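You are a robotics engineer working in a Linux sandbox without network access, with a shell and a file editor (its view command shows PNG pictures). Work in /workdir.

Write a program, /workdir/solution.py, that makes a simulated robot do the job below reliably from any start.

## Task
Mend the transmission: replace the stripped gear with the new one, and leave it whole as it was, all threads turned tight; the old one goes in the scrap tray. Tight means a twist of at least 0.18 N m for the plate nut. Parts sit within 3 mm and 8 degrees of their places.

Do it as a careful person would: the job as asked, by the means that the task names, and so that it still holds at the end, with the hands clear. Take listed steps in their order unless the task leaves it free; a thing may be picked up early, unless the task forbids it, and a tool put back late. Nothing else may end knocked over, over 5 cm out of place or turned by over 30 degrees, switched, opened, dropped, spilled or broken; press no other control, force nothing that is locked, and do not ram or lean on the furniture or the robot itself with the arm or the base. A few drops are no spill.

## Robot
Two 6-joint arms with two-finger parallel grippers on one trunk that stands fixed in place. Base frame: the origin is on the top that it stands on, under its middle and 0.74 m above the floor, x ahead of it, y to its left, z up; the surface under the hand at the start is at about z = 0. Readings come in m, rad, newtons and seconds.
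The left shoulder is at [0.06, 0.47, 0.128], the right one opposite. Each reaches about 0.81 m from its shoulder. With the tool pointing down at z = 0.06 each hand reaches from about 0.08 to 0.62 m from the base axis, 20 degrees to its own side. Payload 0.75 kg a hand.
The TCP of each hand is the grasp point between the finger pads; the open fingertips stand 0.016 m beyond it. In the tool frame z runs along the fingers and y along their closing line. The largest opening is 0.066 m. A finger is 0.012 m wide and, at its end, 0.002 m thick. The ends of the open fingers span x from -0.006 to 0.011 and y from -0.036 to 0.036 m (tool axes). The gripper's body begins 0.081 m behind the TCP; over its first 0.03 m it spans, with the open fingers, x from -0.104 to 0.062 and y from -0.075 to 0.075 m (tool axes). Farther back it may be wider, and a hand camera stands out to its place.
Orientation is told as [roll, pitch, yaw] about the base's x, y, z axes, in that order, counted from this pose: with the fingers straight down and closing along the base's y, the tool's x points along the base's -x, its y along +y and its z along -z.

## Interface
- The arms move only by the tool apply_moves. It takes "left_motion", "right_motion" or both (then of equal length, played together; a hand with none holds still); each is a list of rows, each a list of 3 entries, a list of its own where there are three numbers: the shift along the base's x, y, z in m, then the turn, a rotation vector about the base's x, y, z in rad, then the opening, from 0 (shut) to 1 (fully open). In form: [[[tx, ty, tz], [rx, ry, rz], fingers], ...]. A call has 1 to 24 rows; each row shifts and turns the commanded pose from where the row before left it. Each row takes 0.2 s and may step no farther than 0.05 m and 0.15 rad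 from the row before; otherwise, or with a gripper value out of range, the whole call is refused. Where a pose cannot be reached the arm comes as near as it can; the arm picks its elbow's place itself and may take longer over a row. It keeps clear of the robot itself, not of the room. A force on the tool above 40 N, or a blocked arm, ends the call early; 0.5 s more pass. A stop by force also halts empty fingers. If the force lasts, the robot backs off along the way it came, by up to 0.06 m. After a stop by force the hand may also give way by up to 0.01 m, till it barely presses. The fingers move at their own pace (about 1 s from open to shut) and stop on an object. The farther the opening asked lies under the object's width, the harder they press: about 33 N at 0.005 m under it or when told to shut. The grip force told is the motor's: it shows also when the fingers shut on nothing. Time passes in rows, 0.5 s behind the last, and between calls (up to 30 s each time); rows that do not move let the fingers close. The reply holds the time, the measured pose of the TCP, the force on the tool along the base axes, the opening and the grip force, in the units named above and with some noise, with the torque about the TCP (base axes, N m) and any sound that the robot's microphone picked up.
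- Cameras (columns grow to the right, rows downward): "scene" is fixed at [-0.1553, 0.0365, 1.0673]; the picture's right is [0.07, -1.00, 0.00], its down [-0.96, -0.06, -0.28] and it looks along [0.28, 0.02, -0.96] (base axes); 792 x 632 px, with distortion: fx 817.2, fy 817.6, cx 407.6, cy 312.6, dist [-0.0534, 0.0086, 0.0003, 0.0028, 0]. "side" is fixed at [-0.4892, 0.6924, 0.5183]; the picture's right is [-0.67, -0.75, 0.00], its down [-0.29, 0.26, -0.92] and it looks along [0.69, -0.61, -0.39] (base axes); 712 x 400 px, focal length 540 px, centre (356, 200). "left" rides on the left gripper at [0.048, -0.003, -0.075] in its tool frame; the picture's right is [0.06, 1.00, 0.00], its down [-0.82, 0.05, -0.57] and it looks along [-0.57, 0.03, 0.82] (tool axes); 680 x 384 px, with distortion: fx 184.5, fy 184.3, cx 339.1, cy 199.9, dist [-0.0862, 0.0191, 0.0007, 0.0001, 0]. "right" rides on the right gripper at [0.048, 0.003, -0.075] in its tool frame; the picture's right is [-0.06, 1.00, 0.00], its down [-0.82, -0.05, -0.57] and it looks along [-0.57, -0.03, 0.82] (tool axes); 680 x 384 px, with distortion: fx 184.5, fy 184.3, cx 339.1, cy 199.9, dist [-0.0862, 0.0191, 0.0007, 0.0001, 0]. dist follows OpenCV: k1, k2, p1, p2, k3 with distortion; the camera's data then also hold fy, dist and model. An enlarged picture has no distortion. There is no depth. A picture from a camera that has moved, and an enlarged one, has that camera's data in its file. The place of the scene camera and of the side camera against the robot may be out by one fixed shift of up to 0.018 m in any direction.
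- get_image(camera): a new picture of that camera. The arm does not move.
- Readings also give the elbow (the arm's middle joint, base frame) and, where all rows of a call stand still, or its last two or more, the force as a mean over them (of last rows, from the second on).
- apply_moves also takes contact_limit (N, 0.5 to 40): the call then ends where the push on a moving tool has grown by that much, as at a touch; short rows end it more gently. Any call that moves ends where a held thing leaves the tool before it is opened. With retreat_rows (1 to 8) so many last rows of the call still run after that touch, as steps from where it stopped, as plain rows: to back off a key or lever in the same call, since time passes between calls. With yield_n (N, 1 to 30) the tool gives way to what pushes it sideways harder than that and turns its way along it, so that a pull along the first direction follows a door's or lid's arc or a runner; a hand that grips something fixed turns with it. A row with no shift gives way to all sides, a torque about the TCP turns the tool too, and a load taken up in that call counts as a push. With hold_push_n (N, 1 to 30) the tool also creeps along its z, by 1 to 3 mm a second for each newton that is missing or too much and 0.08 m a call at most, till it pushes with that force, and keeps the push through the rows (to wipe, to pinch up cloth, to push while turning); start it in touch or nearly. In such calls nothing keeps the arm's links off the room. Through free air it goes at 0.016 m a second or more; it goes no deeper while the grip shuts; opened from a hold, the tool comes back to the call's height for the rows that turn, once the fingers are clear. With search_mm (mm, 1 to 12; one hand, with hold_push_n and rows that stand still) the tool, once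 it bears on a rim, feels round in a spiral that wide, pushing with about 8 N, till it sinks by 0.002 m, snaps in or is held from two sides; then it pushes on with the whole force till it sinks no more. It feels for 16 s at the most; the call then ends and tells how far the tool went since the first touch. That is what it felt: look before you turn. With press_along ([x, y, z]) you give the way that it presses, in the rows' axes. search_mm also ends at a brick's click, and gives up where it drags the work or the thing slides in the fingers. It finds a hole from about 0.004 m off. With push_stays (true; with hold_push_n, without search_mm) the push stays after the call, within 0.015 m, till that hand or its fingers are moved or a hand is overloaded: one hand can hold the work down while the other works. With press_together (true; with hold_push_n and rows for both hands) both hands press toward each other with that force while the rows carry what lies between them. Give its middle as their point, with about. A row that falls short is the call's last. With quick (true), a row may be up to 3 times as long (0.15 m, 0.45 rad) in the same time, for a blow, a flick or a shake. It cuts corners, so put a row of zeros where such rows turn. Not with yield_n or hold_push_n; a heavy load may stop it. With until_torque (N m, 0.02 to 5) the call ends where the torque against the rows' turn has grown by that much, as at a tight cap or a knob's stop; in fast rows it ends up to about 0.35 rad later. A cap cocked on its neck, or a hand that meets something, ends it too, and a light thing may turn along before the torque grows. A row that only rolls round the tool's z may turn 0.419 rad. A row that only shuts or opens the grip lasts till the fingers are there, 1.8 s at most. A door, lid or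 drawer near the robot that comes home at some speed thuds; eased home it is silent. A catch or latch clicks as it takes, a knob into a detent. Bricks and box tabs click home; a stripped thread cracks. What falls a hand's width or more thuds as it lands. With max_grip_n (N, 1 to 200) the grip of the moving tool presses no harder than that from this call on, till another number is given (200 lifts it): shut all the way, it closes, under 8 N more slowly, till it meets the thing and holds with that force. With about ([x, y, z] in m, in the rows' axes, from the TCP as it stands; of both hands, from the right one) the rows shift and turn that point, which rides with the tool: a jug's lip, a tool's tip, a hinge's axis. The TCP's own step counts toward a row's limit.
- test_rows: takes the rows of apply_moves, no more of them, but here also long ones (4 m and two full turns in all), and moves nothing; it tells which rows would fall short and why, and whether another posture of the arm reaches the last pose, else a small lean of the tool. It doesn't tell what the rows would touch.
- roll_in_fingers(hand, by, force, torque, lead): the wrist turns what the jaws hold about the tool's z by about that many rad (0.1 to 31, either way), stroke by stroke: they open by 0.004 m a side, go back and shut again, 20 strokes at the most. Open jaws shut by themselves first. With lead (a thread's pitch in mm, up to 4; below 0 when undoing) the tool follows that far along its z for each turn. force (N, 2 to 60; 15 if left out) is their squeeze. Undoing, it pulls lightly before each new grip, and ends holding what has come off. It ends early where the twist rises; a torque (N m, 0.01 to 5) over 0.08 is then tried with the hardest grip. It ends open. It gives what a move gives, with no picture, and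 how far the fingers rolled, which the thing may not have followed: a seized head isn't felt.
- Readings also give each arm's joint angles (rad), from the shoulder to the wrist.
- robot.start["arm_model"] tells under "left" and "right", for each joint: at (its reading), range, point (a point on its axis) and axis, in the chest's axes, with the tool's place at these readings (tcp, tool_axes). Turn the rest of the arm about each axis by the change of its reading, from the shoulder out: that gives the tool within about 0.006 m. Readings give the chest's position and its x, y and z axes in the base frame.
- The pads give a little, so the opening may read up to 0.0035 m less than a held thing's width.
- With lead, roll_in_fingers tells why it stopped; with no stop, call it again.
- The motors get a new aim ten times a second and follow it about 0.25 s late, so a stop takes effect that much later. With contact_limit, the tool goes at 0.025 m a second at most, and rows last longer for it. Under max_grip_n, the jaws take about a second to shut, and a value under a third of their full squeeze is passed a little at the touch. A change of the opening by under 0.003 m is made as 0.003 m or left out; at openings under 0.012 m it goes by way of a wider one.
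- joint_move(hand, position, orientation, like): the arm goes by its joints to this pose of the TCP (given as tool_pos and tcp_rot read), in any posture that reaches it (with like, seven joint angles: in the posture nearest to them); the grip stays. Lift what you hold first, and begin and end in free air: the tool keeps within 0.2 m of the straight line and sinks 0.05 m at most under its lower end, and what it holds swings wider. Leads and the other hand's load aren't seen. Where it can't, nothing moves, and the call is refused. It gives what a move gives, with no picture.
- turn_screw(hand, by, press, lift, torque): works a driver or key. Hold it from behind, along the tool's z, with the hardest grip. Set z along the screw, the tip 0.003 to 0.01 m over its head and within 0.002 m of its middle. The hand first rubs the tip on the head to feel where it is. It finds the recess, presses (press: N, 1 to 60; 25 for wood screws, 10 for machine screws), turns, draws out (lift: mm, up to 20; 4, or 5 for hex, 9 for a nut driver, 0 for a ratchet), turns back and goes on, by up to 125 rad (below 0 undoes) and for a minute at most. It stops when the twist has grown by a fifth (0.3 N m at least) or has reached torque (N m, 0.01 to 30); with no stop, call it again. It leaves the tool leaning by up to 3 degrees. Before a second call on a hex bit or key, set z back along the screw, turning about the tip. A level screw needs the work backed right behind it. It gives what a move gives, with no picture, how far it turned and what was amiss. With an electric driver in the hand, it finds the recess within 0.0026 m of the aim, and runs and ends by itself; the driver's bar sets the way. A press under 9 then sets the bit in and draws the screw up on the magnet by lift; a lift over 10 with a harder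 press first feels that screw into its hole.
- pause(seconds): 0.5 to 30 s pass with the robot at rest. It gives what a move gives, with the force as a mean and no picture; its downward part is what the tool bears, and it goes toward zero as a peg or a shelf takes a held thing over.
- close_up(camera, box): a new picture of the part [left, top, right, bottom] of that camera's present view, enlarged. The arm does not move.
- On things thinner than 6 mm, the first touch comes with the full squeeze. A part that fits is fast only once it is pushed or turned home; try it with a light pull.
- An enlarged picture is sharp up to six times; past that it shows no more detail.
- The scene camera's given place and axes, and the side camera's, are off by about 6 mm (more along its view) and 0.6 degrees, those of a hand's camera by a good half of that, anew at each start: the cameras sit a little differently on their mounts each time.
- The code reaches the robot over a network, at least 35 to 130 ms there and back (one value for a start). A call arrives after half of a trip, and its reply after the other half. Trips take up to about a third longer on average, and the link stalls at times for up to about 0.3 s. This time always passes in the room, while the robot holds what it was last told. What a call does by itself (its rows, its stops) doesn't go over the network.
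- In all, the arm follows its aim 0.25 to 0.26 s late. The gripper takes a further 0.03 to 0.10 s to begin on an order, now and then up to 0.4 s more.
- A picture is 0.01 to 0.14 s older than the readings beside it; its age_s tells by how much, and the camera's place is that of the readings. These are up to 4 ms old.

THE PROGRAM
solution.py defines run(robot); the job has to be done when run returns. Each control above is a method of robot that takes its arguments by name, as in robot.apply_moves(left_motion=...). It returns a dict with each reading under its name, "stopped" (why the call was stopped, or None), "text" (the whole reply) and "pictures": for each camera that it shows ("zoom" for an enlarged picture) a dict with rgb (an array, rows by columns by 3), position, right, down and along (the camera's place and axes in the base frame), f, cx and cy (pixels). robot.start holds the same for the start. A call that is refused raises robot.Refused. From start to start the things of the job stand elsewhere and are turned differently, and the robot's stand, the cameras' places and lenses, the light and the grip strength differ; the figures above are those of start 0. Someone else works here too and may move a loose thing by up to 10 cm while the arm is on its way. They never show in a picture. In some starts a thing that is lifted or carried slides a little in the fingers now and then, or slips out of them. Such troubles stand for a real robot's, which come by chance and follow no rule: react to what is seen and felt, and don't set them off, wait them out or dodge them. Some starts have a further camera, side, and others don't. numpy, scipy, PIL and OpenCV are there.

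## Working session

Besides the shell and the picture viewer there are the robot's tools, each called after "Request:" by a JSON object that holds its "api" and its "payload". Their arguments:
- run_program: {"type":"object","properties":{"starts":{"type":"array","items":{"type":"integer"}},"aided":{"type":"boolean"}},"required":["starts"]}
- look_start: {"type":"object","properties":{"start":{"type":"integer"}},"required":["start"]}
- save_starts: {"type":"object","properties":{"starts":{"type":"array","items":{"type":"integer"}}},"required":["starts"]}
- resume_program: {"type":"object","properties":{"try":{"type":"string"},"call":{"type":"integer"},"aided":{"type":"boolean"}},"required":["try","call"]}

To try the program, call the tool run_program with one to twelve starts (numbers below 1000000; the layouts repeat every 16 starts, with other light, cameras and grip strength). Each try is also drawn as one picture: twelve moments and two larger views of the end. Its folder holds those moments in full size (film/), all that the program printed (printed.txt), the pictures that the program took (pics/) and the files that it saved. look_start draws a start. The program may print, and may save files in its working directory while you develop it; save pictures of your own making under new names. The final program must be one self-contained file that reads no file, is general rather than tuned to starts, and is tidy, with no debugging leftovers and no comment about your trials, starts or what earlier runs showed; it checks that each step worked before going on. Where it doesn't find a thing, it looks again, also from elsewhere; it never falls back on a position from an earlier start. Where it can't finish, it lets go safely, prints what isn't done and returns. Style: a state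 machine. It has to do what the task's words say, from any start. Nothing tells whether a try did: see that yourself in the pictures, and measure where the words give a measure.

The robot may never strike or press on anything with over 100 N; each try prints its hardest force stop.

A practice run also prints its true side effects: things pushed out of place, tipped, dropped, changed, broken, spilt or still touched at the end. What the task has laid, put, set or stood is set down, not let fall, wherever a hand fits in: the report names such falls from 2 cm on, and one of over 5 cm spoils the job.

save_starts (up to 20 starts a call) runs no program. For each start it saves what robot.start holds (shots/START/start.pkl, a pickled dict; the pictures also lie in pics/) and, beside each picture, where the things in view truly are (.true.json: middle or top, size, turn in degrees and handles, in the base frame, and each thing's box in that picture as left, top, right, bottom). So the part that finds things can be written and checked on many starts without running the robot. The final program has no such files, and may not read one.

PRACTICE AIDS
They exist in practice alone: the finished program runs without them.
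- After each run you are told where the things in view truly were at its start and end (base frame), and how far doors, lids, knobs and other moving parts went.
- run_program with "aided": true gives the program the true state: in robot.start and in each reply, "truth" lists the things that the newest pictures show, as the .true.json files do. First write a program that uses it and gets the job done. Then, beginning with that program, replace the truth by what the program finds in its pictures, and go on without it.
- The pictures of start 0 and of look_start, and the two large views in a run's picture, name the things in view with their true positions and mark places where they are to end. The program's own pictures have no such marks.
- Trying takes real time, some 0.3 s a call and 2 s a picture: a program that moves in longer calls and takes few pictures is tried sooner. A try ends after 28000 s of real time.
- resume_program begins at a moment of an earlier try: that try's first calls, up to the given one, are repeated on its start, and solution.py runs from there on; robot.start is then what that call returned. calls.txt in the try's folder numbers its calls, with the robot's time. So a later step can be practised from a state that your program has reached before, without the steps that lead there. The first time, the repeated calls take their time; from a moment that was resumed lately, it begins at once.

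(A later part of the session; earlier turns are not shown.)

```bash
cd /workdir && cat mk.sh && wc -l src/*.py && cat src/f_job.py
```

```text
#!/bin/bash
# mk.sh [extra...]: dev build; mk.sh final: the plain program
cd /workdir; P="src/a_vision.py src/b_arm.py src/c_models.py src/d_hand.py src/e_bench.py src/f_job.py"
if [ "$1" = final ]; then cat $P > solution.py; else cat $P src/dev.py "$@" > solution.py; fi
python3 -m py_compile solution.py && wc -l solution.py
   355 src/a_vision.py
   299 src/b_arm.py
   210 src/c_models.py
   167 src/d_hand.py
   123 src/dev.py
   128 src/e_bench.py
     5 src/ed.py
    21 src/exp10.py
    19 src/exp11.py
   104 src/exp2.py
    50 src/exp3.py
    70 src/exp4.py
    89 src/exp5.py
    47 src/exp6.py
    25 src/exp7.py
    26 src/exp8.py
    26 src/exp9.py
    36 src/exp_base.py
   573 src/f_job.py
    25 src/fit1.py
    58 src/fit2.py
    52 src/fit3.py
    70 src/fit4.py
    50 src/fit5.py
    41 src/fit6.py
    20 src/fit7.py
    33 src/kin0.py
    35 src/kin1.py
    16 src/kin2.py
    14 src/look.py
    11 src/moves.py
    93 src/off.py
     4 src/off2.py
    23 src/plot.py
    43 src/reg.py
    30 src/replay.py
     1 src/run.py
    15 src/run12.py
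    11 src/run5a.py
    17 src/run5b.py
    25 src/run6a.py
    17 src/sheet.py
    20 src/show.py
    18 src/slips.py
    12 src/spots.py
    22 src/stats.py
    89 src/vis0.py
  3238 total


# --------------------------------------------------------------------------- the job

DISMANTLING = ("left nut", "right nut", "keeper", "pulley", "plate", "spacer", "output gear", "pinion")
ASSEMBLY = ("new gear", "pinion", "output gear", "spacer", "plate", "left nut", "right nut", "pulley", "keeper")
HIGH, LOW = 0.19, 0.085  # heights of the grasp point at which a load clears the transmission, and the loose things
PITCH, THREAD = 0.001, 0.0064
TIGHT = 0.35             # N m as read: the twist that is asked for, the wrist's friction and a margin
PATIENCE = 14            # troubles before the job is given up

# Where a hand looks out over its side of the bench (x, y), and at the transmission (x, y, z, turn).
LOOKOUTS = ((0.08, 0.25), (0.15, 0.1), (0.2, 0.25), (0.22, 0))
SIGHTINGS = ((0, 0.09, 0.23, 0), (0.025, 0.07, 0.21, 60), (0, 0.08, 0.2, -25), (0, 0.04, 0.19, 0))

# The shifts (mm) and turns (degrees) with which a part is offered to its shaft, one after the other.
DITHER = ((0, 0, 0), (0, 0, 0), (1, 0, 0), (-1, 0, 0), (0, 1, 0), (0, -1, 0), (0, 0, 4), (0, 0, -4))


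class Job:
    """The state machine. Each state is a method that returns the next one."""

    def __init__(self, robot):
        self.robot = robot
        self.hands = {side: Hand(robot, side) for side in ("left", "right")}
        self.bench = Bench(self.hands.values())
        self.hand, self.part, self.troubles = self.hands["left"], None, 0
        self.stage, self.failed, self.mending = None, None, False

    def run(self, state):
        while state:
            if state in (self.wake, self.find_rig, self.calibrate, self.take_stock, self.choose):
                self.stage = state = state if self.troubles <= PATIENCE else self.give_up
            try:
                state = state()
            except (Trouble, self.robot.Refused, np.linalg.LinAlgError) as trouble:
                print(f"{state.__name__}: {trouble}")
                self.troubles, self.failed = self.troubles + 1, state
                state = self.recover if self.troubles <= PATIENCE + 4 else self.give_up

    # ----- getting about

    def level(self, xy):
        """How high the hand travels at a place. A load is carried low, except near the transmission and the robot."""
        hand, bench, part = self.hand, self.bench, self.hand.part
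        if not (part and hand.grips(part) and hand.sits_well):
            return HIGH
        gap = gaps(np.array([[*xy[:2], 0]]), bench.blocked + [bench.rig.prism(bench.rig.pose)])
        return np.clip(HIGH - 2 * (gap - part.radius - part.half[1] - 0.01), LOW, HIGH)

    def aloft(self, xy, facing):
        """The pose at travelling height; where the arm would be stretched, it leans outward or is turned."""
        hand = self.hand
        away = np.r_[xy[:2] - hand.points[0, :2], 0]
        for turn, lean in product((0, 0.2, 0.5, 1), np.arange(0, 11, 2) * DEG):
            pose = tool([*xy[:2], self.level(xy)], facing + turn * wrap(hand.facing - facing))
            pose[:3, :3] = rot(lean * np.cross(away, EZ) / np.linalg.norm(away)) @ pose[:3, :3]
            if hand.reaches(pose):
                break
        return pose

    def rise(self):
        """Goes up to the travelling height; a leaning hand backs out the way that it came."""
        pose = self.hand.pose
        if pose[2, 3] < self.level(pose[:2, 3]) - 0.012:
            leans = -pose[2, 2] < np.cos(11 * DEG)
            self.hand.move(self.aloft(apply(pose, -0.12 * leans * EZ), heading(pose)), 0.02)
        if self.hand.adrift:
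            self.hand.resync()

    def travel(self, goal):
        """Goes to the travelling height over a pose, by a way that keeps off the trunk."""
        hand = self.hand
        ends = np.array([hand.pose[:2, 3], goal[:2, 3]]) * [1, hand.outward]
        direct = (ends > (0.105, 0.18)).all(0).any() or np.ptp(ends, axis=0).max() < 0.06
        for stop in [goal] if direct else [tool([0.12, hand.outward * 0.21, 0], hand.facing), goal]:
            self.rise()
            stop = stop if stop[2, 3] > HIGH else self.aloft(stop[:2, 3], heading(stop))
            hand.move(stop, 0.02 if hand.part else 0.035, level=self.level)

    def stand_by(self):
        self.travel(tool([0.12, self.hand.outward * 0.3, 0.24], self.hand.facing))

    def use(self, side):
        if self.hand.side != side:
            self.stand_by()
            self.hand = self.hands[side]

    # ----- looking

    def look(self):
        """Corrects the arm's pose and the grasp by a picture; tells whether it shows the rig, and the load."""
        hand, bench = self.hand, self.bench
        corners = np.vstack([oblong(-0.04, 0.04, -0.105, 0.105, 0.066), oblong(-0.022, 0.022, -0.1, 0.1, 0.13)])
        view = hand.picture(apply(bench.rig.pose, corners), 12)
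        sees_load = bool(hand.part) and hand.sight_held(view)
        sees_rig = hand.sight_fixed(hand.mask_load(view), rig_model(bench.fitted), bench.rig.pose) is not None
        return sees_rig, sees_load

    def pose_on_rig(self, part):
        """The part's pose on its shaft or stud, at whatever height; None if it is not there."""
        hand, bench = self.hand, self.bench
        others = [other for other in bench.fitted if other is not part]
        view = hand.picture(apply(bench.seat(part), part.hull(0.012)))
        best = None
        for foot in np.arange(part.foot, part.clear + 0.001, 0.004):
            def outside(eye):
                edges = part.edges(eye)
                on_rig = inv(bench.rig.pose) @ seat
                edges = moved(on_rig, edges[np.hypot(*edges[:, :2].T) > 0.009])
                return moved(inv(on_rig), unhidden_on_rig(edges, apply(on_rig, eye), others))
            seat = bench.seat(part, foot)
            seat = upright(seat[:3, 3], yaw_of(polish(view, outside, seat, 0.002, 15 * DEG * bool(part.swing))))
            fit = Fit(view, outside, inv(view.pose) @ seat, spread([0.7, 0.7, 3], [0.4, 0.4, 2.5]),
                      reaches=(9, 6, 4, 3, 2, 2))
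            if fit.share > 0.6 and fit.count > 15 and (best is None or fit.merit > best.merit):
                best = fit
                if fit.share > 0.75:
                    break
        if best:
            return bench.seat(part, (view.pose @ best.pose)[2, 3])
        return self.perch_of(part, view) if part.name == "plate" else None

    def perch_of(self, plate, view):
        """The pose of the plate where it hangs aslant on the output shaft; None if it does not."""
        for swivel in np.radians([0, -25, 25, -50, 50]):
            perch = self.bench.rig.pose @ upright([0, OUT_SHAFT, STUD_TOP - 0.004], swivel) @ frame(-OUT_SHAFT * EY)
            fit = search_fit(view, plate.edges, inv(view.pose) @ perch, spread([6, 8, 10], [4, 3, 7]), 0.8, 16)
            if fit.share > 0.7 and fit.count > 60:
                return view.pose @ fit.pose
        return None

    def look_round(self, thing, centre):
        """Looks for a thing from over a place on the bench, and notes its pose; tells whether it is seen."""
        hand, bench = self.hand, self.bench
        over = tool([*centre[:2], 0.23], hand.facing)
        over = over if hand.reaches(over) else self.aloft(centre, hand.facing)
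        if not hand.reaches(over):
            return False
        self.travel(over)
        view = hand.bench_picture(centre + oblong(-0.2, 0.2, -0.13, 0.13, 0))
        bench.note_bare(view)
        taken = [TRUNK] + [part.prism(part.pose) for part in bench.parts.values()
                           if part.place in ("table", "tray") and thing is not bench.tray]
        turns = thing.turns(0 if thing.pose is None else yaw_of(thing.pose))
        guesses = [pose for pose in sweep(view, thing.face, centre, 0.17, max(0.001, thing.half[0] / 20), turns, 16)
                   if gaps(pose[None, :3, 3], taken) > 0 and view.shows(view.pixel(pose[:3, 3]))]
        for guess in guesses[:4]:
            found = hand.sight_lying(thing, guess, 0.008)
            if found is not None:
                thing.pose = found
                return True
        return False

    def search(self, thing):
        """Looks for a thing all over this hand's side of the bench, then once more from right above it."""
        centres = [] if thing.pose is None else [thing.pose[:3, 3]]
        centres += [np.array([x, self.hand.outward * y, 0]) for x, y in LOOKOUTS]
        for centre in centres:
            if self.look_round(thing, centre):
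                if np.linalg.norm(thing.pose[:3, 3] - centre) > 0.05:
                    self.look_round(thing, thing.pose[:3, 3])
                return True
        return False

    # ----- states: the survey

    def wake(self):
        for hand in self.hands.values():
            hand.resync()
            hand.move(tool([0.12, hand.outward * 0.3, 0.26], hand.facing))
            hand.calibrated = hand.calibrate_camera()
        return self.find_rig

    def find_rig(self):
        self.use("left")
        hand, rig = self.hand, self.bench.rig
        for x, y in ((0.15, 0.1), (0.2, 0.2), (0.22, 0.0)):
            hand.move(tool([x, y, 0.25], hand.facing))
            view = hand.picture(oblong(x - 0.2, x + 0.2, y - 0.15, y + 0.1, PLATE_TOP))
            for guess in sweep(view, rig.face, np.array([x, y, 0]), 0.13, 0.002, rig.turns(0), 3):
                fit = search_fit(view, rig.edges, inv(view.pose) @ guess, spread([3, 3, 3], [4, 4, 8]), 0.72, 6)
                found = hand.sight_fixed(view, rig.edges, guess, spread([0, 0, 10], [50, 50, 0]), 0, guess=fit.pose)
                if found is not None:
                    rig.pose = upright([*found[:2, 3], 0], yaw_of(found))
                    return self.calibrate
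        raise Trouble("the transmission is not to be seen")

    def calibrate(self):
        """Each arm looks at the transmission from several sides to learn its own errors."""
        rig = self.bench.rig
        for side, hand in self.hands.items():
            self.use(side)
            seen = 0
            for x, y, z, turn in SIGHTINGS:
                hand.move(tool(apply(rig.pose, [x, hand.outward * y, z]), hand.facing + hand.outward * turn * DEG))
                hand.calibrated = hand.calibrated or hand.calibrate_camera()
                seen += self.look()[0]
            if seen < 3:
                raise Trouble(f"the {side} camera does not make out the transmission")
            if side == "left":
                anchor = inv(upright([*hand.base[:2, 3], 0], yaw_of(hand.base)))
                rig.pose, hand.base = anchor @ rig.pose, anchor @ hand.base
            hand.blind = apply(rig.pose, oblong(-0.037, 0.037, -0.105, 0.105, 0.064))
        return self.take_stock

    def take_stock(self):
        """Finds the tray and the new gear, and a place for each part that has to come off."""
        bench = self.bench
        old, new = bench.parts["old gear"], bench.parts["new gear"]
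        for thing, part, sides in ((bench.tray, old, ("right", "left")), (new, new, ("left", "right"))):
            for side in sides:
                self.use(side)
                if self.search(thing):
                    part.side, part.heading = side, (-90 if side == "left" else -60) * DEG
                    break
            else:
                raise Trouble(f"the {thing.name} is not to be seen")
        new.place = "table"
        for part in sorted(bench.fitted, key=lambda part: -part.radius - part.half[1]):
            if part is not old:
                part.spot = bench.spot_on_table(self.hands[part.side], part)
        return self.choose

    # ----- states: what comes next

    def left_to_do(self):
        parts = self.bench.parts
        scrap = [parts["old gear"]] if parts["old gear"].place != "tray" else []
        if self.mending:
            return scrap + [parts[name] for name in ASSEMBLY if not parts[name].home]
        return [parts[name] for name in DISMANTLING if not parts[name].put_aside] + scrap

    def choose(self):
        self.mending = self.mending or not self.left_to_do()
        if not self.left_to_do():
            return self.inspect
        part = self.part = self.left_to_do()[0]
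        self.use(part.side)
        return {"lost": self.find, "table": self.pick_up, "rig": self.grip_on_rig}[part.place]

    def deliver(self):
        if self.part.name == "old gear":
            return self.scrap
        return self.fit if self.mending and self.hand.sits_well else self.park

    def find(self):
        """Looks for a part that is not where it should be: near where it was last, then farther off."""
        part, bench = self.part, self.bench
        self.hand.opening = FULL_OPENING
        if np.hypot(*(part.pose - bench.seat(part))[:2, 3]) < 0.04:
            self.travel(tool(bench.seat(part)[:3, 3], bench.heading(part)))
            self.look()
            if self.pose_on_rig(part) is not None:
                part.place, part.home = "rig", False
                return self.choose
        if not self.search(part):
            raise Trouble(f"the {part.name} is not to be seen")
        part.place, part.shunned = "table", ()
        return self.choose

    # ----- states: taking a part

    def shut_on(self, part, pose):
        hand = self.hand
        hand.set_fingers(0)
        if not hand.grips(part):
            part.place, part.pose = "lost", upright([*pose[:2, 3], 0], yaw_of(pose))
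            raise Trouble(f"the fingers read {hand['width']:.4f} m on the {part.name}")
        hand.part, hand.grasp, part.place = part, inv(hand.pose) @ pose, "hand"
        hand.grasp[1, 3] = 0

    def grip_on_rig(self):
        hand, part, bench = self.hand, self.part, self.bench
        facing, seat = bench.heading(part), bench.seat(part)
        hand.opening = wide_enough(part)
        self.travel(tool(seat[:3, 3], facing))
        self.look()
        found = None if part.home else self.pose_on_rig(part)
        if found is not None:
            facing, seat = facing + wrap(yaw_of(found) - yaw_of(seat)), found
        hand.move(grip_pose(part, seat, facing, 0.014), 0.01)
        self.look()
        hand.move(grip_pose(part, seat, facing, 0.005), 0.004)
        droop = part.half[0] * abs(seat[2, 0])
        hand.settle(grip_pose(part, seat, facing, -droop))
        self.shut_on(part, seat)
        part.home = False
        if part.swing:
            return self.tighten if self.mending and not part.jammed else self.unscrew
        return self.lift_off

    def next_stroke(self, facing, foot):
        """Lets go of the nut, turns the hand back and takes it again."""
        hand, part = self.hand, self.part
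        seat = self.bench.seat(part, foot)
        grip = grip_pose(part, seat, yaw_of(self.bench.rig.pose) + facing)
        self.let_go("rig")
        hand.move(grip)
        hand.settle(grip, 0.001, 0.002, 2 * DEG)
        self.shut_on(part, seat)

    def unscrew(self):
        hand, part = self.hand, self.part
        for _ in range(16):
            stroke = (part.swing[1] + yaw_of(self.bench.rig.pose) - heading(hand.pose)) % (2 * np.pi)
            foot = hand.load[2, 3] + PITCH * stroke / (2 * np.pi)
            if not hand.twist(stroke, -4):
                raise Trouble(f"the {part.name} does not turn")
            if foot > part.foot + 0.7 * THREAD and hand.lifts():
                return self.lift_off
            self.next_stroke(part.swing[0], min(foot, part.foot + THREAD))
        raise Trouble(f"the {part.name} does not come off")

    def lift_off(self):
        """Draws the part straight up until it is clear of its shaft or stud."""
        hand, part = self.hand, self.part
        start, pull = hand.pose, 0
        top = start[2, 3] + part.clear + 0.007 - hand.load[2, 3]
        while hand.pose[2, 3] < top - 0.003:
            before = hand.pose[2, 3]
            hand.move(shifted(start, (min(before + 0.011, top + 0.002) - start[2, 3]) * EZ), 0.004, False, -pull)
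            pull = pull + 4 if hand.pose[2, 3] < before + 0.002 else 0
            if pull > 20:
                raise Trouble(f"the {part.name} is stuck")
        return self.check_grasp

    def pick_up(self):
        hand, part = self.hand, self.part
        hand.opening = wide_enough(part)

        def goal(above=0.0):
            yaw = yaw_of(part.pose) + part.heading if part.name == "plate" else facing
            return grip_pose(part, part.pose, yaw, above, lean)
        for _, facing, lean in self.bench.ways_to_grip(hand, part):
            part.shunned += (facing,)
            self.travel(goal(0.15))
            if hand.allowed(goal(-0.005)):
                break
        else:
            raise Trouble(f"the {part.name} lies too near the robot")
        for above, half in ((0.055, 0.025), (0.02, 0.008)):
            hand.move(goal(above), 0.02)
            was, found = part.pose, hand.sight_lying(part, part.pose, half)
            if found is None:
                part.place = "lost"
                raise Trouble(f"the {part.name} is not where it lay")
            part.pose = found
            if np.linalg.norm((found - was)[:3, 3]) > 0.012:
                part.shunned = ()
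                return self.pick_up
        hand.move(goal(0.006), 0.004)
        hand.settle(goal(), 0.001, 0.0012, tries=4)
        if hand.miss(goal())[1] > 0.004:
            raise Trouble(f"something is in the way of the hand at the {part.name}")
        self.shut_on(part, part.pose)
        part.shunned = ()
        hand.move(hand.pose @ frame(-0.025 * EZ), 0.007, free=False)
        if lean:
            part.spot = self.bench.spot_on_table(hand, part, lean)
        return self.check_grasp

    def check_grasp(self):
        if not self.hand.grips(self.part):
            raise Trouble(f"the {self.part.name} slipped out")
        self.hand.sight_held()
        return self.deliver()

    # ----- states: laying a part down

    def let_go(self, place):
        hand, part = self.hand, self.part
        if place == "lost":
            part.pose = upright([*hand.load[:2, 3], 0], yaw_of(hand.load))
        hand.set_fingers(hand["width"] + 0.013)
        hand.part, part.place = None, place

    def set_down(self, pose, facing, place):
        hand, part = self.hand, self.part

        def goal(above):
            return hand.aim(shifted(pose, above * EZ), facing)
        if hand.allowed(goal(-0.008)):
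            hand.move(goal(0.035), 0.025)
            hand.sight_held()
            hand.move(goal(0.011), 0.008)
            hand.settle(goal(0.007), 0.002, 0.002, 1.5 * DEG, 2)
            for above in (0.001, -0.002, -0.005):
                if hand.pushed < TOUCH:
                    hand.move(goal(above), 0.002, free=False)
        if abs(hand.load[2, 3] - pose[2, 3]) > 0.007:
            self.bench.blocked.append(part.prism(pose))
            part.spot = None
            raise Trouble(f"the place for the {part.name} is not free")
        part.pose = upright([*hand.load[:2, 3], pose[2, 3]], yaw_of(hand.load))
        self.let_go(place)
        hand.move(hand.pose @ frame(-0.05 * EZ), 0.012)
        found = hand.sight_lying(part, part.pose, 0.012)
        if found is None:
            part.place = "lost"
            raise Trouble(f"the {part.name} does not lie where it was put")
        part.pose = found

    def park(self):
        hand, part = self.hand, self.part
        part.spot = part.spot or self.bench.spot_on_table(hand, part)
        self.travel(hand.aim(*part.spot))
        self.set_down(*part.spot, "table")
        return self.choose

    def shed(self):
        """Lays down a part that hangs askew in the fingers."""
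        hand, part = self.hand, self.part
        part.spot = part.spot or self.bench.spot_on_table(hand, part)
        self.travel(hand.aim(*part.spot))
        hand.move(shifted(hand.aim(*part.spot), 0.05 * EZ), 0.02)
        hand.lower_until_touch()
        self.let_go("lost")
        return self.choose

    def scrap(self):
        hand, part, bench = self.hand, self.part, self.bench
        pose, facing = bench.spot_in_tray(hand, part)
        self.travel(hand.aim(pose, facing))
        hand.move(hand.aim(shifted(pose, 0.07 * EZ), facing), 0.025)
        was = bench.tray.pose
        if hand.sight_lying(bench.tray, was, 0) is None:
            if not self.search(bench.tray):
                raise Trouble("the scrap tray is not to be seen")
            if np.linalg.norm(between(was, bench.tray.pose) * [0, 0, 0.06, 1, 1, 1]) > 0.01:
                return self.scrap
            self.travel(hand.aim(pose, facing))
        self.set_down(pose, facing, "tray")
        return self.choose

    # ----- states: putting a part on

    def slide_down(self, goal, bottom):
        """Lowers the held part along its shaft, jiggling it where it catches; tells whether it gets down."""
        hand = self.hand
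        for _ in range(14):
            step = max(hand.load[2, 3] - 0.009, bottom - 0.004)
            hand.move(goal(step), 0.003, free=False)
            foot = hand.load[2, 3]
            if foot < bottom + 0.0015 and (hand.pushed > TOUCH or step < bottom - 0.003):
                return True
            if hand.pushed > TOUCH and foot > step + 0.0035:
                hand.jiggle()
                if hand.load[2, 3] > foot - 0.002:
                    return hand.load[2, 3] < bottom + 0.002
        return False

    def fit(self):
        hand, part, bench = self.hand, self.part, self.bench
        facing, bottom = bench.heading(part), part.foot + THREAD * bool(part.swing)
        offset = np.zeros(6)

        def goal(foot):
            return hand.aim(nudge(bench.seat(part, foot), offset), facing, part.keyed)
        part.jammed = False
        self.travel(goal(part.foot))
        if not self.look()[0]:
            # The part hides the transmission, so the arm takes its bearings from beside it.
            hand.move(self.aloft(hand.pose[:3, 3] - 0.045 * bench.rig.pose[:3, 0], heading(hand.pose)))
            self.look()
            self.travel(goal(part.foot))
        hand.move(goal(part.clear + 0.011), 0.01)
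        for x, y, turn in DITHER:
            if not (self.look()[1] and hand.sits_well):
                raise Trouble(f"the {part.name} sits badly in the fingers")
            offset = np.array([0, 0, turn * DEG * 0.007 / max(part.half[1] / 3, 0.007), x * MM, y * MM, 0])
            if part.entry < hand.load[2, 3] - 0.012:
                hand.settle(goal(part.clear + 0.005), 0.0015, 0.003, 1.5 * DEG, 3)
                hand.move(goal(part.entry + 0.007), 0.003)
                self.look()
            hand.settle(goal(part.entry + 0.0035), 0.0005, 0.0015, 0.5 * DEG)
            if self.slide_down(goal, bottom):
                return self.tighten if part.swing else self.press_home
            if part.swing and not hand.lifts():
                return self.tighten
            hand.move(goal(max(hand.load[2, 3], part.entry) + 0.008), 0.004, free=False)
        raise Trouble(f"the {part.name} does not go on")

    def press_home(self):
        """Lets the part go on its seat; the keeper is first pushed until it snaps in, and tried with a pull."""
        if self.part.name == "keeper":
            self.hand.press(30)
            if self.hand.lifts():
                raise Trouble("the keeper does not hold")
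        self.let_go("rig")
        return self.check_seat

    def tighten(self):
        """Runs the nut down stroke by stroke until it bears, then turns it slowly up to its torque."""
        hand, part = self.hand, self.part
        for _ in range(16):
            foot, wrist = hand.load[2, 3], hand.q[5]
            stroke = (heading(hand.pose) - yaw_of(self.bench.rig.pose) - part.swing[0]) % (2 * np.pi)
            bears = not hand.twist(-stroke, 6, 0.3, until_torque=0.1)
            self.next_stroke(part.swing[1], max(foot - PITCH * abs(hand.q[5] - wrist) / (2 * np.pi), part.foot))
            if bears and hand.torque_up(TIGHT):
                self.let_go("rig")
                return self.check_seat
        part.jammed = True
        raise Trouble(f"the {part.name} does not get tight")

    def check_seat(self):
        hand, part = self.hand, self.part
        hand.move(shifted(hand.pose, (part.height + 0.012) * EZ), 0.01)
        self.look()
        found = self.pose_on_rig(part)
        if found is None:
            part.place, part.pose = "lost", upright([*self.bench.seat(part)[:2, 3], 0])
            raise Trouble(f"the {part.name} is not on its seat")
        proud = found[2, 3] - part.foot
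        part.jammed = proud > 0.002
        if part.jammed:
            raise Trouble(f"the {part.name} stands {proud / MM:.1f} mm proud")
        part.home = True
        return self.choose

    # ----- states: the end

    def inspect(self):
        """Makes sure that the stripped gear still lies in the tray, and takes the hands away."""
        tray, old = self.bench.tray, self.bench.parts["old gear"]
        self.use(old.side)
        if not self.search(tray):
            raise Trouble("the scrap tray is not to be seen")
        self.travel(tool(tray.pose[:3, 3], old.heading))
        if self.hand.sight_lying(old, shifted(tray.pose, TRAY_FLOOR * EZ), 0.04) is None:
            old.place = "lost"
            raise Trouble("the stripped gear is not in the scrap tray")
        self.stand_by()
        print("The transmission is mended and the stripped gear lies in the scrap tray.")

    def recover(self):
        """Gets the hand free after a trouble, and lays down what it still holds."""
        hand, part = self.hand, self.hand.part
        if part:
            if not hand.grips(part):
                hand.set_fingers(0)
            off = (hand.load - self.bench.seat(part))[:3, 3]
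            on_shaft = np.hypot(*off[:2]) < 0.006 and hand.load[2, 3] < part.clear + 0.002
            if not hand.holds or (on_shaft and not hand.grips(part)):
                self.let_go("lost")
            elif on_shaft and (off[2] < 0.008 or self.failed in (self.lift_off, self.recover)):
                self.let_go("rig")
        elif hand.holds:
            hand.set_fingers(hand["width"] + 0.01)
        self.rise()
        hand.doubt()
        if not hand.part:
            return self.stage
        return self.shed if not hand.grips(part) else self.scrap if part.name == "old gear" else self.park

    def give_up(self):
        for part in self.left_to_do():
            print(f"Not done: the {part.name} is not {'back on' if self.mending else 'off and put aside'}.")
        if not self.mending:
            print("Not done: the new gear is not in, and the transmission is not put together again.")
        try:
            if self.hand.part:
                self.hand.lower_until_touch()
                self.let_go("lost")
            self.stand_by()
        except (Trouble, self.robot.Refused) as trouble:
            print(f"The hand is not clear: {trouble}")


def run(robot):
    job = Job(robot)
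    job.run(job.wake)
```

```bash
cd /workdir && cat src/exp11.py && diff /tmp/src_041/f_job.py src/f_job.py; ls /tmp/src_041; ls runs | tail -8
```

```text
DROPS = [(0.8, 0, -1.2), (-3, 0, 7), (5, 0, -12), (-2, 0, 3), (2, 1, -5), (4, 0, 0), (-3, -10, 0), (-5, -25, 0)]
_cg, _ch = Job.check_grasp, Job.choose
def check_grasp(job):
    nxt = _cg(job)
    if not DROPS or -job.hand.grasp[2, 2] < np.cos(2 * DEG): return nxt
    x, y, yaw = DROPS.pop(0); hand, part = job.hand, job.part; job.troubles = 0
    pose = nudge(job.bench.seat(part, part.clear + 0.003), np.r_[0, 0, yaw * DEG, x * MM, y * MM, 0])
    goal = pose @ inv(hand.grasp)
    job.travel(goal); hand.move(goal, 0.01); hand.settle(goal)
    say('DROP', x, y, yaw); hand.set_fingers(0.06); hand.set_fingers(0.06); job.let_go('lost')
    raise Trouble('probe drop %s' % ((x, y, yaw),))
def choose(job):
    if job.bench.parts['plate'].put_aside:
        if not DROPS: raise SystemExit
        return job.pick_up
    return _ch(job)
Job.check_grasp, Job.choose = check_grasp, choose
STOP = lambda job, name: job.troubles > 3
run = guarded(resumed('038_start180', 253, 'check_grasp'))
100,101c100,101
<     def foot_on_rig(self, part):
<         """How high the part's foot is on its shaft or stud; None if it is not there."""
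---
>     def pose_on_rig(self, part):
>         """The part's pose on its shaft or stud, at whatever height; None if it is not there."""
120c120,131
<         return best and (view.pose @ best.pose)[2, 3]
---
>         if best:
>             return bench.seat(part, (view.pose @ best.pose)[2, 3])
>         return self.perch_of(part, view) if part.name == "plate" else None
> 
>     def perch_of(self, plate, view):
>         """The pose of the plate where it hangs aslant on the output shaft; None if it does not."""
>         for swivel in np.radians([0, -25, 25, -50, 50]):
>             perch = self.bench.rig.pose @ upright([0, OUT_SHAFT, STUD_TOP - 0.004], swivel) @ frame(-OUT_SHAFT * EY)
>             fit = search_fit(view, plate.edges, inv(view.pose) @ perch, spread([6, 8, 10], [4, 3, 7]), 0.8, 16)
>             if fit.share > 0.7 and fit.count > 60:
>                 return view.pose @ fit.pose
>         return None
243c254
<             if self.foot_on_rig(part):
---
>             if self.pose_on_rig(part) is not None:
268,269c279,281
<         if not part.home:
<             seat = bench.seat(part, self.foot_on_rig(part))
---
>         found = None if part.home else self.pose_on_rig(part)
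>         if found is not None:
>             facing, seat = facing + wrap(yaw_of(found) - yaw_of(seat)), found
273c285,286
<         hand.settle(grip_pose(part, seat, facing))
---
>         droop = part.half[0] * abs(seat[2, 0])
>         hand.settle(grip_pose(part, seat, facing, -droop))
498,499c511,512
<         foot = self.foot_on_rig(part)
<         if not foot:
---
>         found = self.pose_on_rig(part)
>         if found is None:
502c515,516
<         part.jammed = foot > part.foot + 0.002
---
>         proud = found[2, 3] - part.foot
>         part.jammed = proud > 0.002
504c518
<             raise Trouble(f"the {part.name} stands {1000 * (foot - part.foot):.1f} mm proud")
---
>             raise Trouble(f"the {part.name} stands {proud / MM:.1f} mm proud")
a_vision.py
b_arm.py
c_models.py
d_hand.py
dev.py
e_bench.py
ed.py
exp10.py
exp2.py
exp3.py
exp4.py
exp5.py
exp6.py
exp7.py
exp8.py
exp9.py
exp_base.py
f_job.py
fit1.py
fit2.py
fit3.py
fit4.py
fit5.py
fit6.py
fit7.py
kin0.py
kin1.py
kin2.py
lg.sh
look.py
moves.py
off.py
off2.py
old
plot.py
reg.py
replay.py
run.py
run12.py
run5a.py
run5b.py
run6a.py
sheet.py
show.py
slips.py
spots.py
stats.py
vis0.py
041_start640008
041_start777769
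041_start850010
041_start90018
041_start999995
042_start180
043_start180
044_start180
```

```bash
cd /workdir && cat src/d_hand.py src/e_bench.py
```

```text
# --------------------------------------------------------------------------- hands

TIP = 0.016                        # the fingertips stand this far beyond the grasp point
FINGER_CORNER = np.array([0.0084, 0, TIP])
FINGER_BACK, FINGER_FRONT = np.array([0.192, 0.466, -1]), np.array([-0.354, 0.099, -1])


def finger_corners(opening, sign):
    near = FINGER_CORNER + sign * opening / 2 * EY
    return near, near - 0.01 * EX, near + sign * 0.0017 * EY, np.array([1, sign, 1])


def finger_edges(opening):
    edges = []
    for sign in (-1, 1):
        near, far, outer, mirror = finger_corners(opening - 0.0002, sign)
        back, front = FINGER_BACK * mirror, FINGER_FRONT * mirror
        edges += [line(near - 0.001 * EX, far + 0.001 * EX, sign * EY, DARK, 16),
                  line(outer + 0.001 * back, outer + 0.018 * back, -EX, DARK, 20),
                  line(far + 0.001 * front, far + 0.018 * front, sign * EY, DARK, 20)]
    return np.vstack(edges)


def finger_hull(opening, sign):
    near, far, outer, mirror = finger_corners(opening, sign)
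    return np.array([near, far, outer, outer + 0.08 * FINGER_BACK * mirror,
                     far + 0.08 * FINGER_FRONT * [1, 0, 1], far + 0.08 * np.array([-0.354, 0.466 * sign, -1])])


def finger_points(opening):
    return np.vstack([hull[[0, 1, 2, 2]] + t * (hull[[4, 4, 3, 5]] - hull[[1, 1, 2, 2]])
                      for hull in (finger_hull(opening, -1), finger_hull(opening, 1)) for t in np.linspace(0, 1, 9)])


def gripper_points(opening):
    """Points on the fingers, the camera and the underside of the gripper's body."""
    body = [[x, y, -0.079] for x in np.linspace(-0.104, 0.062, 13) for y in np.linspace(-0.075, 0.075, 11)]
    return np.vstack([finger_points(opening), body, oblong(0.035, 0.065, -0.02, 0.02, -0.06)])


class Hand(Arm):
    """An arm with its gripper, its camera and the part that it holds."""

    def __init__(self, robot, side):
        super().__init__(robot, side)
        self.lens = View(robot.start["pictures"][side])
        self.mount = inv(self.reading()) @ self.lens.told
        self.part = self.grasp = self.blind = None
        self.calibrated = False
        self.outward = 1 if side == "left" else -1
        self.facing = -self.outward * 90 * DEG

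    @property
    def camera(self):
        return self.pose @ self.mount

    @property
    def load(self):
        """The pose of the held part."""
        return self.pose @ self.grasp

    def aim(self, pose, facing, keyed=False):
        """The tool's pose that has the held part at this pose, turned so that the hand faces about this way."""
        yaw = yaw_of(self.load) + facing - heading(self.pose)
        if keyed:
            yaw += wrap(yaw_of(pose) - yaw, self.part.period)
        return upright(pose[:3, 3], yaw) @ inv(self.grasp)

    @property
    def holds(self):
        return self["width"] > 0.003 and self["finger_force"] > 3

    def grips(self, part):
        return self.holds and -0.0035 < self["width"] - part.width < 0.0016

    @property
    def sits_well(self):
        """Whether the held part is square to the fingers and deep enough between them."""
        return -self.grasp[2, 2] > np.cos(7 * DEG) and self.grasp[2, 3] < TIP + self.part.height - 0.003

    def picture(self, points, grow=10):
        """An enlarged picture of these points, in which the fingers count as hidden."""
        self.lens.pose = self.camera
        box = self.lens.box_round(points, grow)
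        if box is None or box[1] > 0.6 * self.lens.size[1]:
            raise Trouble(f"the {self.side} camera does not face what it should look at")
        box[3] = min(box[3], int(0.66 * self.lens.size[1]))
        view = View(self.robot.close_up(camera=self.side, box=box)["pictures"]["zoom"])
        view.pose = self.camera
        for sign in (-1, 1):
            view.cover(apply(inv(self.mount), finger_hull(self["width"], sign)), 5)
        return view

    def mask_load(self, view):
        if self.part:
            view.cover(apply(inv(self.mount) @ self.grasp, self.part.hull(0.0015)))
        return view

    def bench_picture(self, points):
        """A picture of the bench top, in which the load and the transmission count as hidden too."""
        view = self.mask_load(self.picture(points))
        view.cover(apply(inv(self.camera), self.blind))
        return view

    def calibrate_camera(self):
        """Finds the camera's place on the gripper from the outline of the fingers."""
        edges = finger_edges(self["width"])
        view = self.picture(apply(self.pose, edges[:, :3]), 14)
        view.covered[:] = 0
        lever = adjoint(self.mount)
        fit = search_fit(view, fixed(edges), inv(self.mount), lever @ spread(0.25, 3.5) @ lever.T, 0.8)
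        if fit.share > 0.6:
            self.mount = inv(fit.pose)
        return fit.share > 0.6

    def expect(self, pose, doubt=0.0):
        """A thing's pose in the camera, its covariance, and how it depends on the arm's filter."""
        H = -adjoint(inv(pose) @ self.pose) @ self.sensitivity()
        lever = adjoint(inv(pose) @ self.camera)
        return inv(self.camera) @ pose, H @ self.cov @ H.T + lever @ spread(0.08, 0.15) @ lever.T + doubt, H

    def sight_fixed(self, view, model, pose, doubt=0.0, tries=8, **options):
        """Corrects the arm's pose by a model that stands at this pose; gives the model's pose, or None."""
        prior, cov, H = self.expect(pose, doubt)
        fit = search_fit(view, model, prior, cov, 0.72, tries, **options)
        if fit.share < 0.55 or fit.count < 30:
            return None
        step, narrowed = fit.cautious()
        self.learn(H, cov, step, narrowed)
        view.pose = self.camera
        return self.camera @ nudge(prior, step)

    def sight_lying(self, thing, pose, half):
        """The pose of a thing that stands upright within half of this pose (with 0: at it), or None."""
        reach = thing.hull(max(half, 0.008)).clip([-1, -1, 0], [1, 1, thing.height])
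        view = self.bench_picture(apply(pose, reach))
        guesses = sweep(view, thing.face, pose[:3, 3], half, 0.0007, thing.turns(yaw_of(pose)), 3) if half else [pose]
        for guess in guesses:
            guess = polish(view, thing.edges, guess, 0.003, 8 * DEG * bool(thing.period))
            found = self.sight_fixed(view, thing.edges, guess, spread([0.3, 0.3, 3], [2, 2, thing.doubt]), 0)
            if found is not None:
                return upright([*found[:2, 3], pose[2, 3]], yaw_of(found))
        return None

    def sight_held(self, view=None):
        """Measures how the held part sits in the fingers; it may have slid."""
        part, load = self.part, self.load
        view = view or self.picture(apply(load, part.hull(0.008)))
        prior = inv(self.mount) @ self.grasp
        axes = adjoint(frame(R=self.grasp[:3, :3].T))
        fits = []
        for drop, doubt in ((0, 1), (0.003, 3), (0.006, 3), (-0.003, 3), (0.009, 3)):
            cov = axes @ spread([0.7, 0.7 * doubt, 10], [1.2 * doubt, 0.5, 1.2 * doubt]) @ axes.T
            turn = min(part.period / 2, 30 * DEG if part.radius > 0.01 else 4 * DEG)
            guess = polish(view, part.edges, shifted(load, -drop * EZ), 0.005, turn)
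            fits += [Fit(view, part.edges, prior, cov, inv(self.camera) @ guess)]
            if doubt > 1:
                fits += [Fit(view, part.edges, prior, cov, inv(self.camera) @ guess, reaches=(12, 9, 6, 4, 3, 2, 2))]
            fit = max(fits, key=lambda fit: fit.merit)
            if fit.share > 0.8:
                break
        if fit.share > 0.55 and fit.count > 20:
            self.grasp = self.mount @ fit.pose
            return True
        return False


# --------------------------------------------------------------------------- the bench
# Obstacles are upright prisms: x, y, yaw, the two half sides of a rectangle, a radius round it, top.

CELL, CELLS = 0.005, 90
TRUNK = [0, 0, 0, 0, 0, 0.055, 1]
TRAY_FLOOR = 0.004
ANY_WAY, LEANS = np.arange(-120, 121, 10) * DEG, np.radians([0, 15, 28, 40, -15, -28])


def gaps(points, prisms):
    """The least distance from each set of points to these prisms."""
    x, y, yaw, a, b, radius, top = np.transpose(prisms)
    d = (points[..., :1] - x + 1j * (points[..., 1:2] - y)) * np.exp(-1j * yaw)
    u, v = np.abs(d.real) - a, np.abs(d.imag) - b
    side = np.hypot(u.clip(0), v.clip(0)) + np.maximum(u, v).clip(None, 0) - radius
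    return np.maximum(side, points[..., 2:] - top).min((-1, -2))


def grip_pose(part, pose, facing, above=0.0, lean=0.0):
    """The tool's pose at a part, or so far back from it; a lean tilts the gripper's body the way that it faces."""
    tips = tool(pose[:3, 3] + (part.tips + 0.003 * max(lean, -3 * lean)) * EZ, facing)
    return tips @ frame(0.006 * lean * EX, rot(lean * EY)) @ frame(-(TIP + above) * EZ)


def wide_enough(part):
    return min(part.width + 0.016, FULL_OPENING)


class Bench:
    """What is known of the workplace, and where there is room in it."""

    def __init__(self, hands):
        self.parts, self.tray = make_parts(), make_tray()
        self.rig = make_rig(self.fitted)
        self.bare = np.zeros((2 * CELLS + 1,) * 2, bool)
        self.blocked = [TRUNK] + [[*hand.points[0, :2], 0, 0, 0, radius, top]
                                  for hand in hands for radius, top in ((0.11, 0.04), (0.085, 1))]

    @property
    def fitted(self):
        return [part for part in self.parts.values() if part.place == "rig"]

    def seat(self, part, foot=None):
        """The part's pose in the transmission, or at this height over its seat."""
        return self.rig.pose @ upright([0, part.y, foot or part.foot], 0 if part.name == "plate" else 90 * DEG)

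    def heading(self, part):
        return yaw_of(self.rig.pose) + part.heading

    def note_bare(self, view):
        """Marks where this picture shows nothing but the bench top."""
        rgb, shown = view.on_level(np.zeros(3), CELLS, CELL)
        if shown.any():
            odd = channels(rgb)[..., :DARK] - np.median(channels(rgb[shown])[:, :DARK], 0)
            self.bare |= shown & (np.abs(odd).max(-1) < 0.18)

    def obstacles(self, part):
        """All that is in the way of a hand that takes or lays this part."""
        rig, tray = self.rig.pose, self.tray.pose
        prisms = self.blocked + [self.rig.prism(rig), [*rig[:2, 3], yaw_of(rig), 0.03, 0.128, 0, 0.01]]
        prisms += [[*apply(rig, [x, y, 0])[:2], 0, 0, 0, radius + 0.003, top] for x, y, radius, _, top in POSTS]
        prisms += [other.prism(self.seat(other)) for other in self.fitted]
        prisms += [other.prism(other.pose) for other in self.parts.values()
                   if other.place == "table" and other is not part]
        if part.name != "old gear":
            return prisms + [self.tray.prism(tray)]
        a, b = np.add(self.tray.half, 0.002)
        return prisms + [[*apply(tray, [x, y, 0])[:2], yaw_of(tray), a - abs(x), b - abs(y), 0.003, self.tray.height]
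                         for x, y in ((a, 0), (-a, 0), (0, b), (0, -b))]

    def risk(self, points, prisms):
        """Grows as these points come near obstacles, leave the bare top or go beyond the transmission."""
        u, v = np.moveaxis((points[..., :2] / CELL).round().astype(int).clip(-CELLS, CELLS) + CELLS, -1, 0)
        beyond = (points[..., 0].max(-1) - self.rig.pose[0, 3] - 0.08).clip(0)
        gap = gaps(points, prisms)
        return (60 * (0.025 - gap).clip(0)) ** 2 + 8 * (gap < 0.001) + 0.3 * (~self.bare[v, u]).mean(-1) + 4 * beyond

    def roomiest(self, hand, part, places, turns, leans, prisms, cost=0.0, liked=np.nan):
        """For each lean, the place and heading with most room for the open gripper; the best of them first."""
        ways = []
        for lean in leans:
            choices = []
            for facing in hand.facing + np.array(turns):
                shape = apply(grip_pose(part, np.eye(4), facing, 0, lean), gripper_points(wide_enough(part)))
                risks = cost + self.risk(places[:, None] + shape, prisms) + 0.2 * abs(facing - hand.facing)
                risks += 5 * abs(lean) ** 0.5 - np.isclose(facing, liked)
                choices += [(risk, facing, *place) for risk, place in zip(risks, places)]
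            for risk, facing, *place in sorted(choices)[:300]:
                if hand.reaches(grip_pose(part, upright(place), facing, 0, lean)):
                    ways.append((risk, upright(place), facing, lean))
                    break
        if not ways:
            raise Trouble(f"the {hand.side} arm reaches no place for the {part.name}")
        return [way[1:] for way in sorted(ways, key=lambda way: way[0])]

    def ways_to_grip(self, hand, part):
        """A part is best taken as it was laid down, so that it goes back the same way round."""
        turns = [turn for turn in ANY_WAY if all(abs(wrap(hand.facing + turn - h)) > 25 * DEG for h in part.shunned)]
        if part.name == "plate":
            turns = [wrap(yaw_of(part.pose) + part.heading - hand.facing)]
        return self.roomiest(hand, part, part.pose[None, :3, 3], turns or ANY_WAY, LEANS, self.obstacles(part),
                             liked=part.spot[1] if part.spot else np.nan)

    def spot_in_tray(self, hand, part):
        places = apply(self.tray.pose, [[x, y, TRAY_FLOOR] for x in (-0.008, 0, 0.008) for y in (-0.008, 0, 0.008)])
        prisms = self.obstacles(part)
        cost = self.risk(places[:, None] + part.hull(), prisms)
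        return self.roomiest(hand, part, places, ANY_WAY, [0], prisms, cost)[0][:2]

    def spot_on_table(self, hand, part, lean=0.0):
        """A place on this hand's side where the part can be laid and taken up again.

        What comes off before the plate goes to the back, so that nothing has to be carried over it.
        """
        waiting = [other for other in self.parts.values() if other.spot and other is not part]
        prisms = self.obstacles(part) + [other.prism(other.spot[0]) for other in waiting]
        x, y = np.meshgrid(np.arange(max(part.radius, 0.02) - 0.045, 0.2, 0.01), np.arange(0.12, 0.36, 0.01))
        places = np.c_[x.ravel(), hand.outward * y.ravel(), 0 * x.ravel()]
        liked = [0.06 - 0.07 * np.sign(part.foot - self.parts["plate"].foot), hand.outward * 0.22, 0]
        cost = self.risk(places[:, None] + part.hull(), prisms) + 2 * np.linalg.norm(places - liked, axis=1)
        cost += (60 * (0.195 - np.hypot(*(places - hand.points[0])[:, :2].T)).clip(0)) ** 2
        for other in waiting:
            fingers = apply(grip_pose(other, *other.spot), finger_points(wide_enough(other)))
            cost += (60 * (0.02 - gaps(fingers - places[:, None], [part.prism(np.eye(4))])).clip(0)) ** 2
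        turns = [0] if part.name == "plate" else np.radians([0, 40, -40, -hand.outward * 90])
        return self.roomiest(hand, part, places, turns, [lean], prisms, cost)[0][:2]
```

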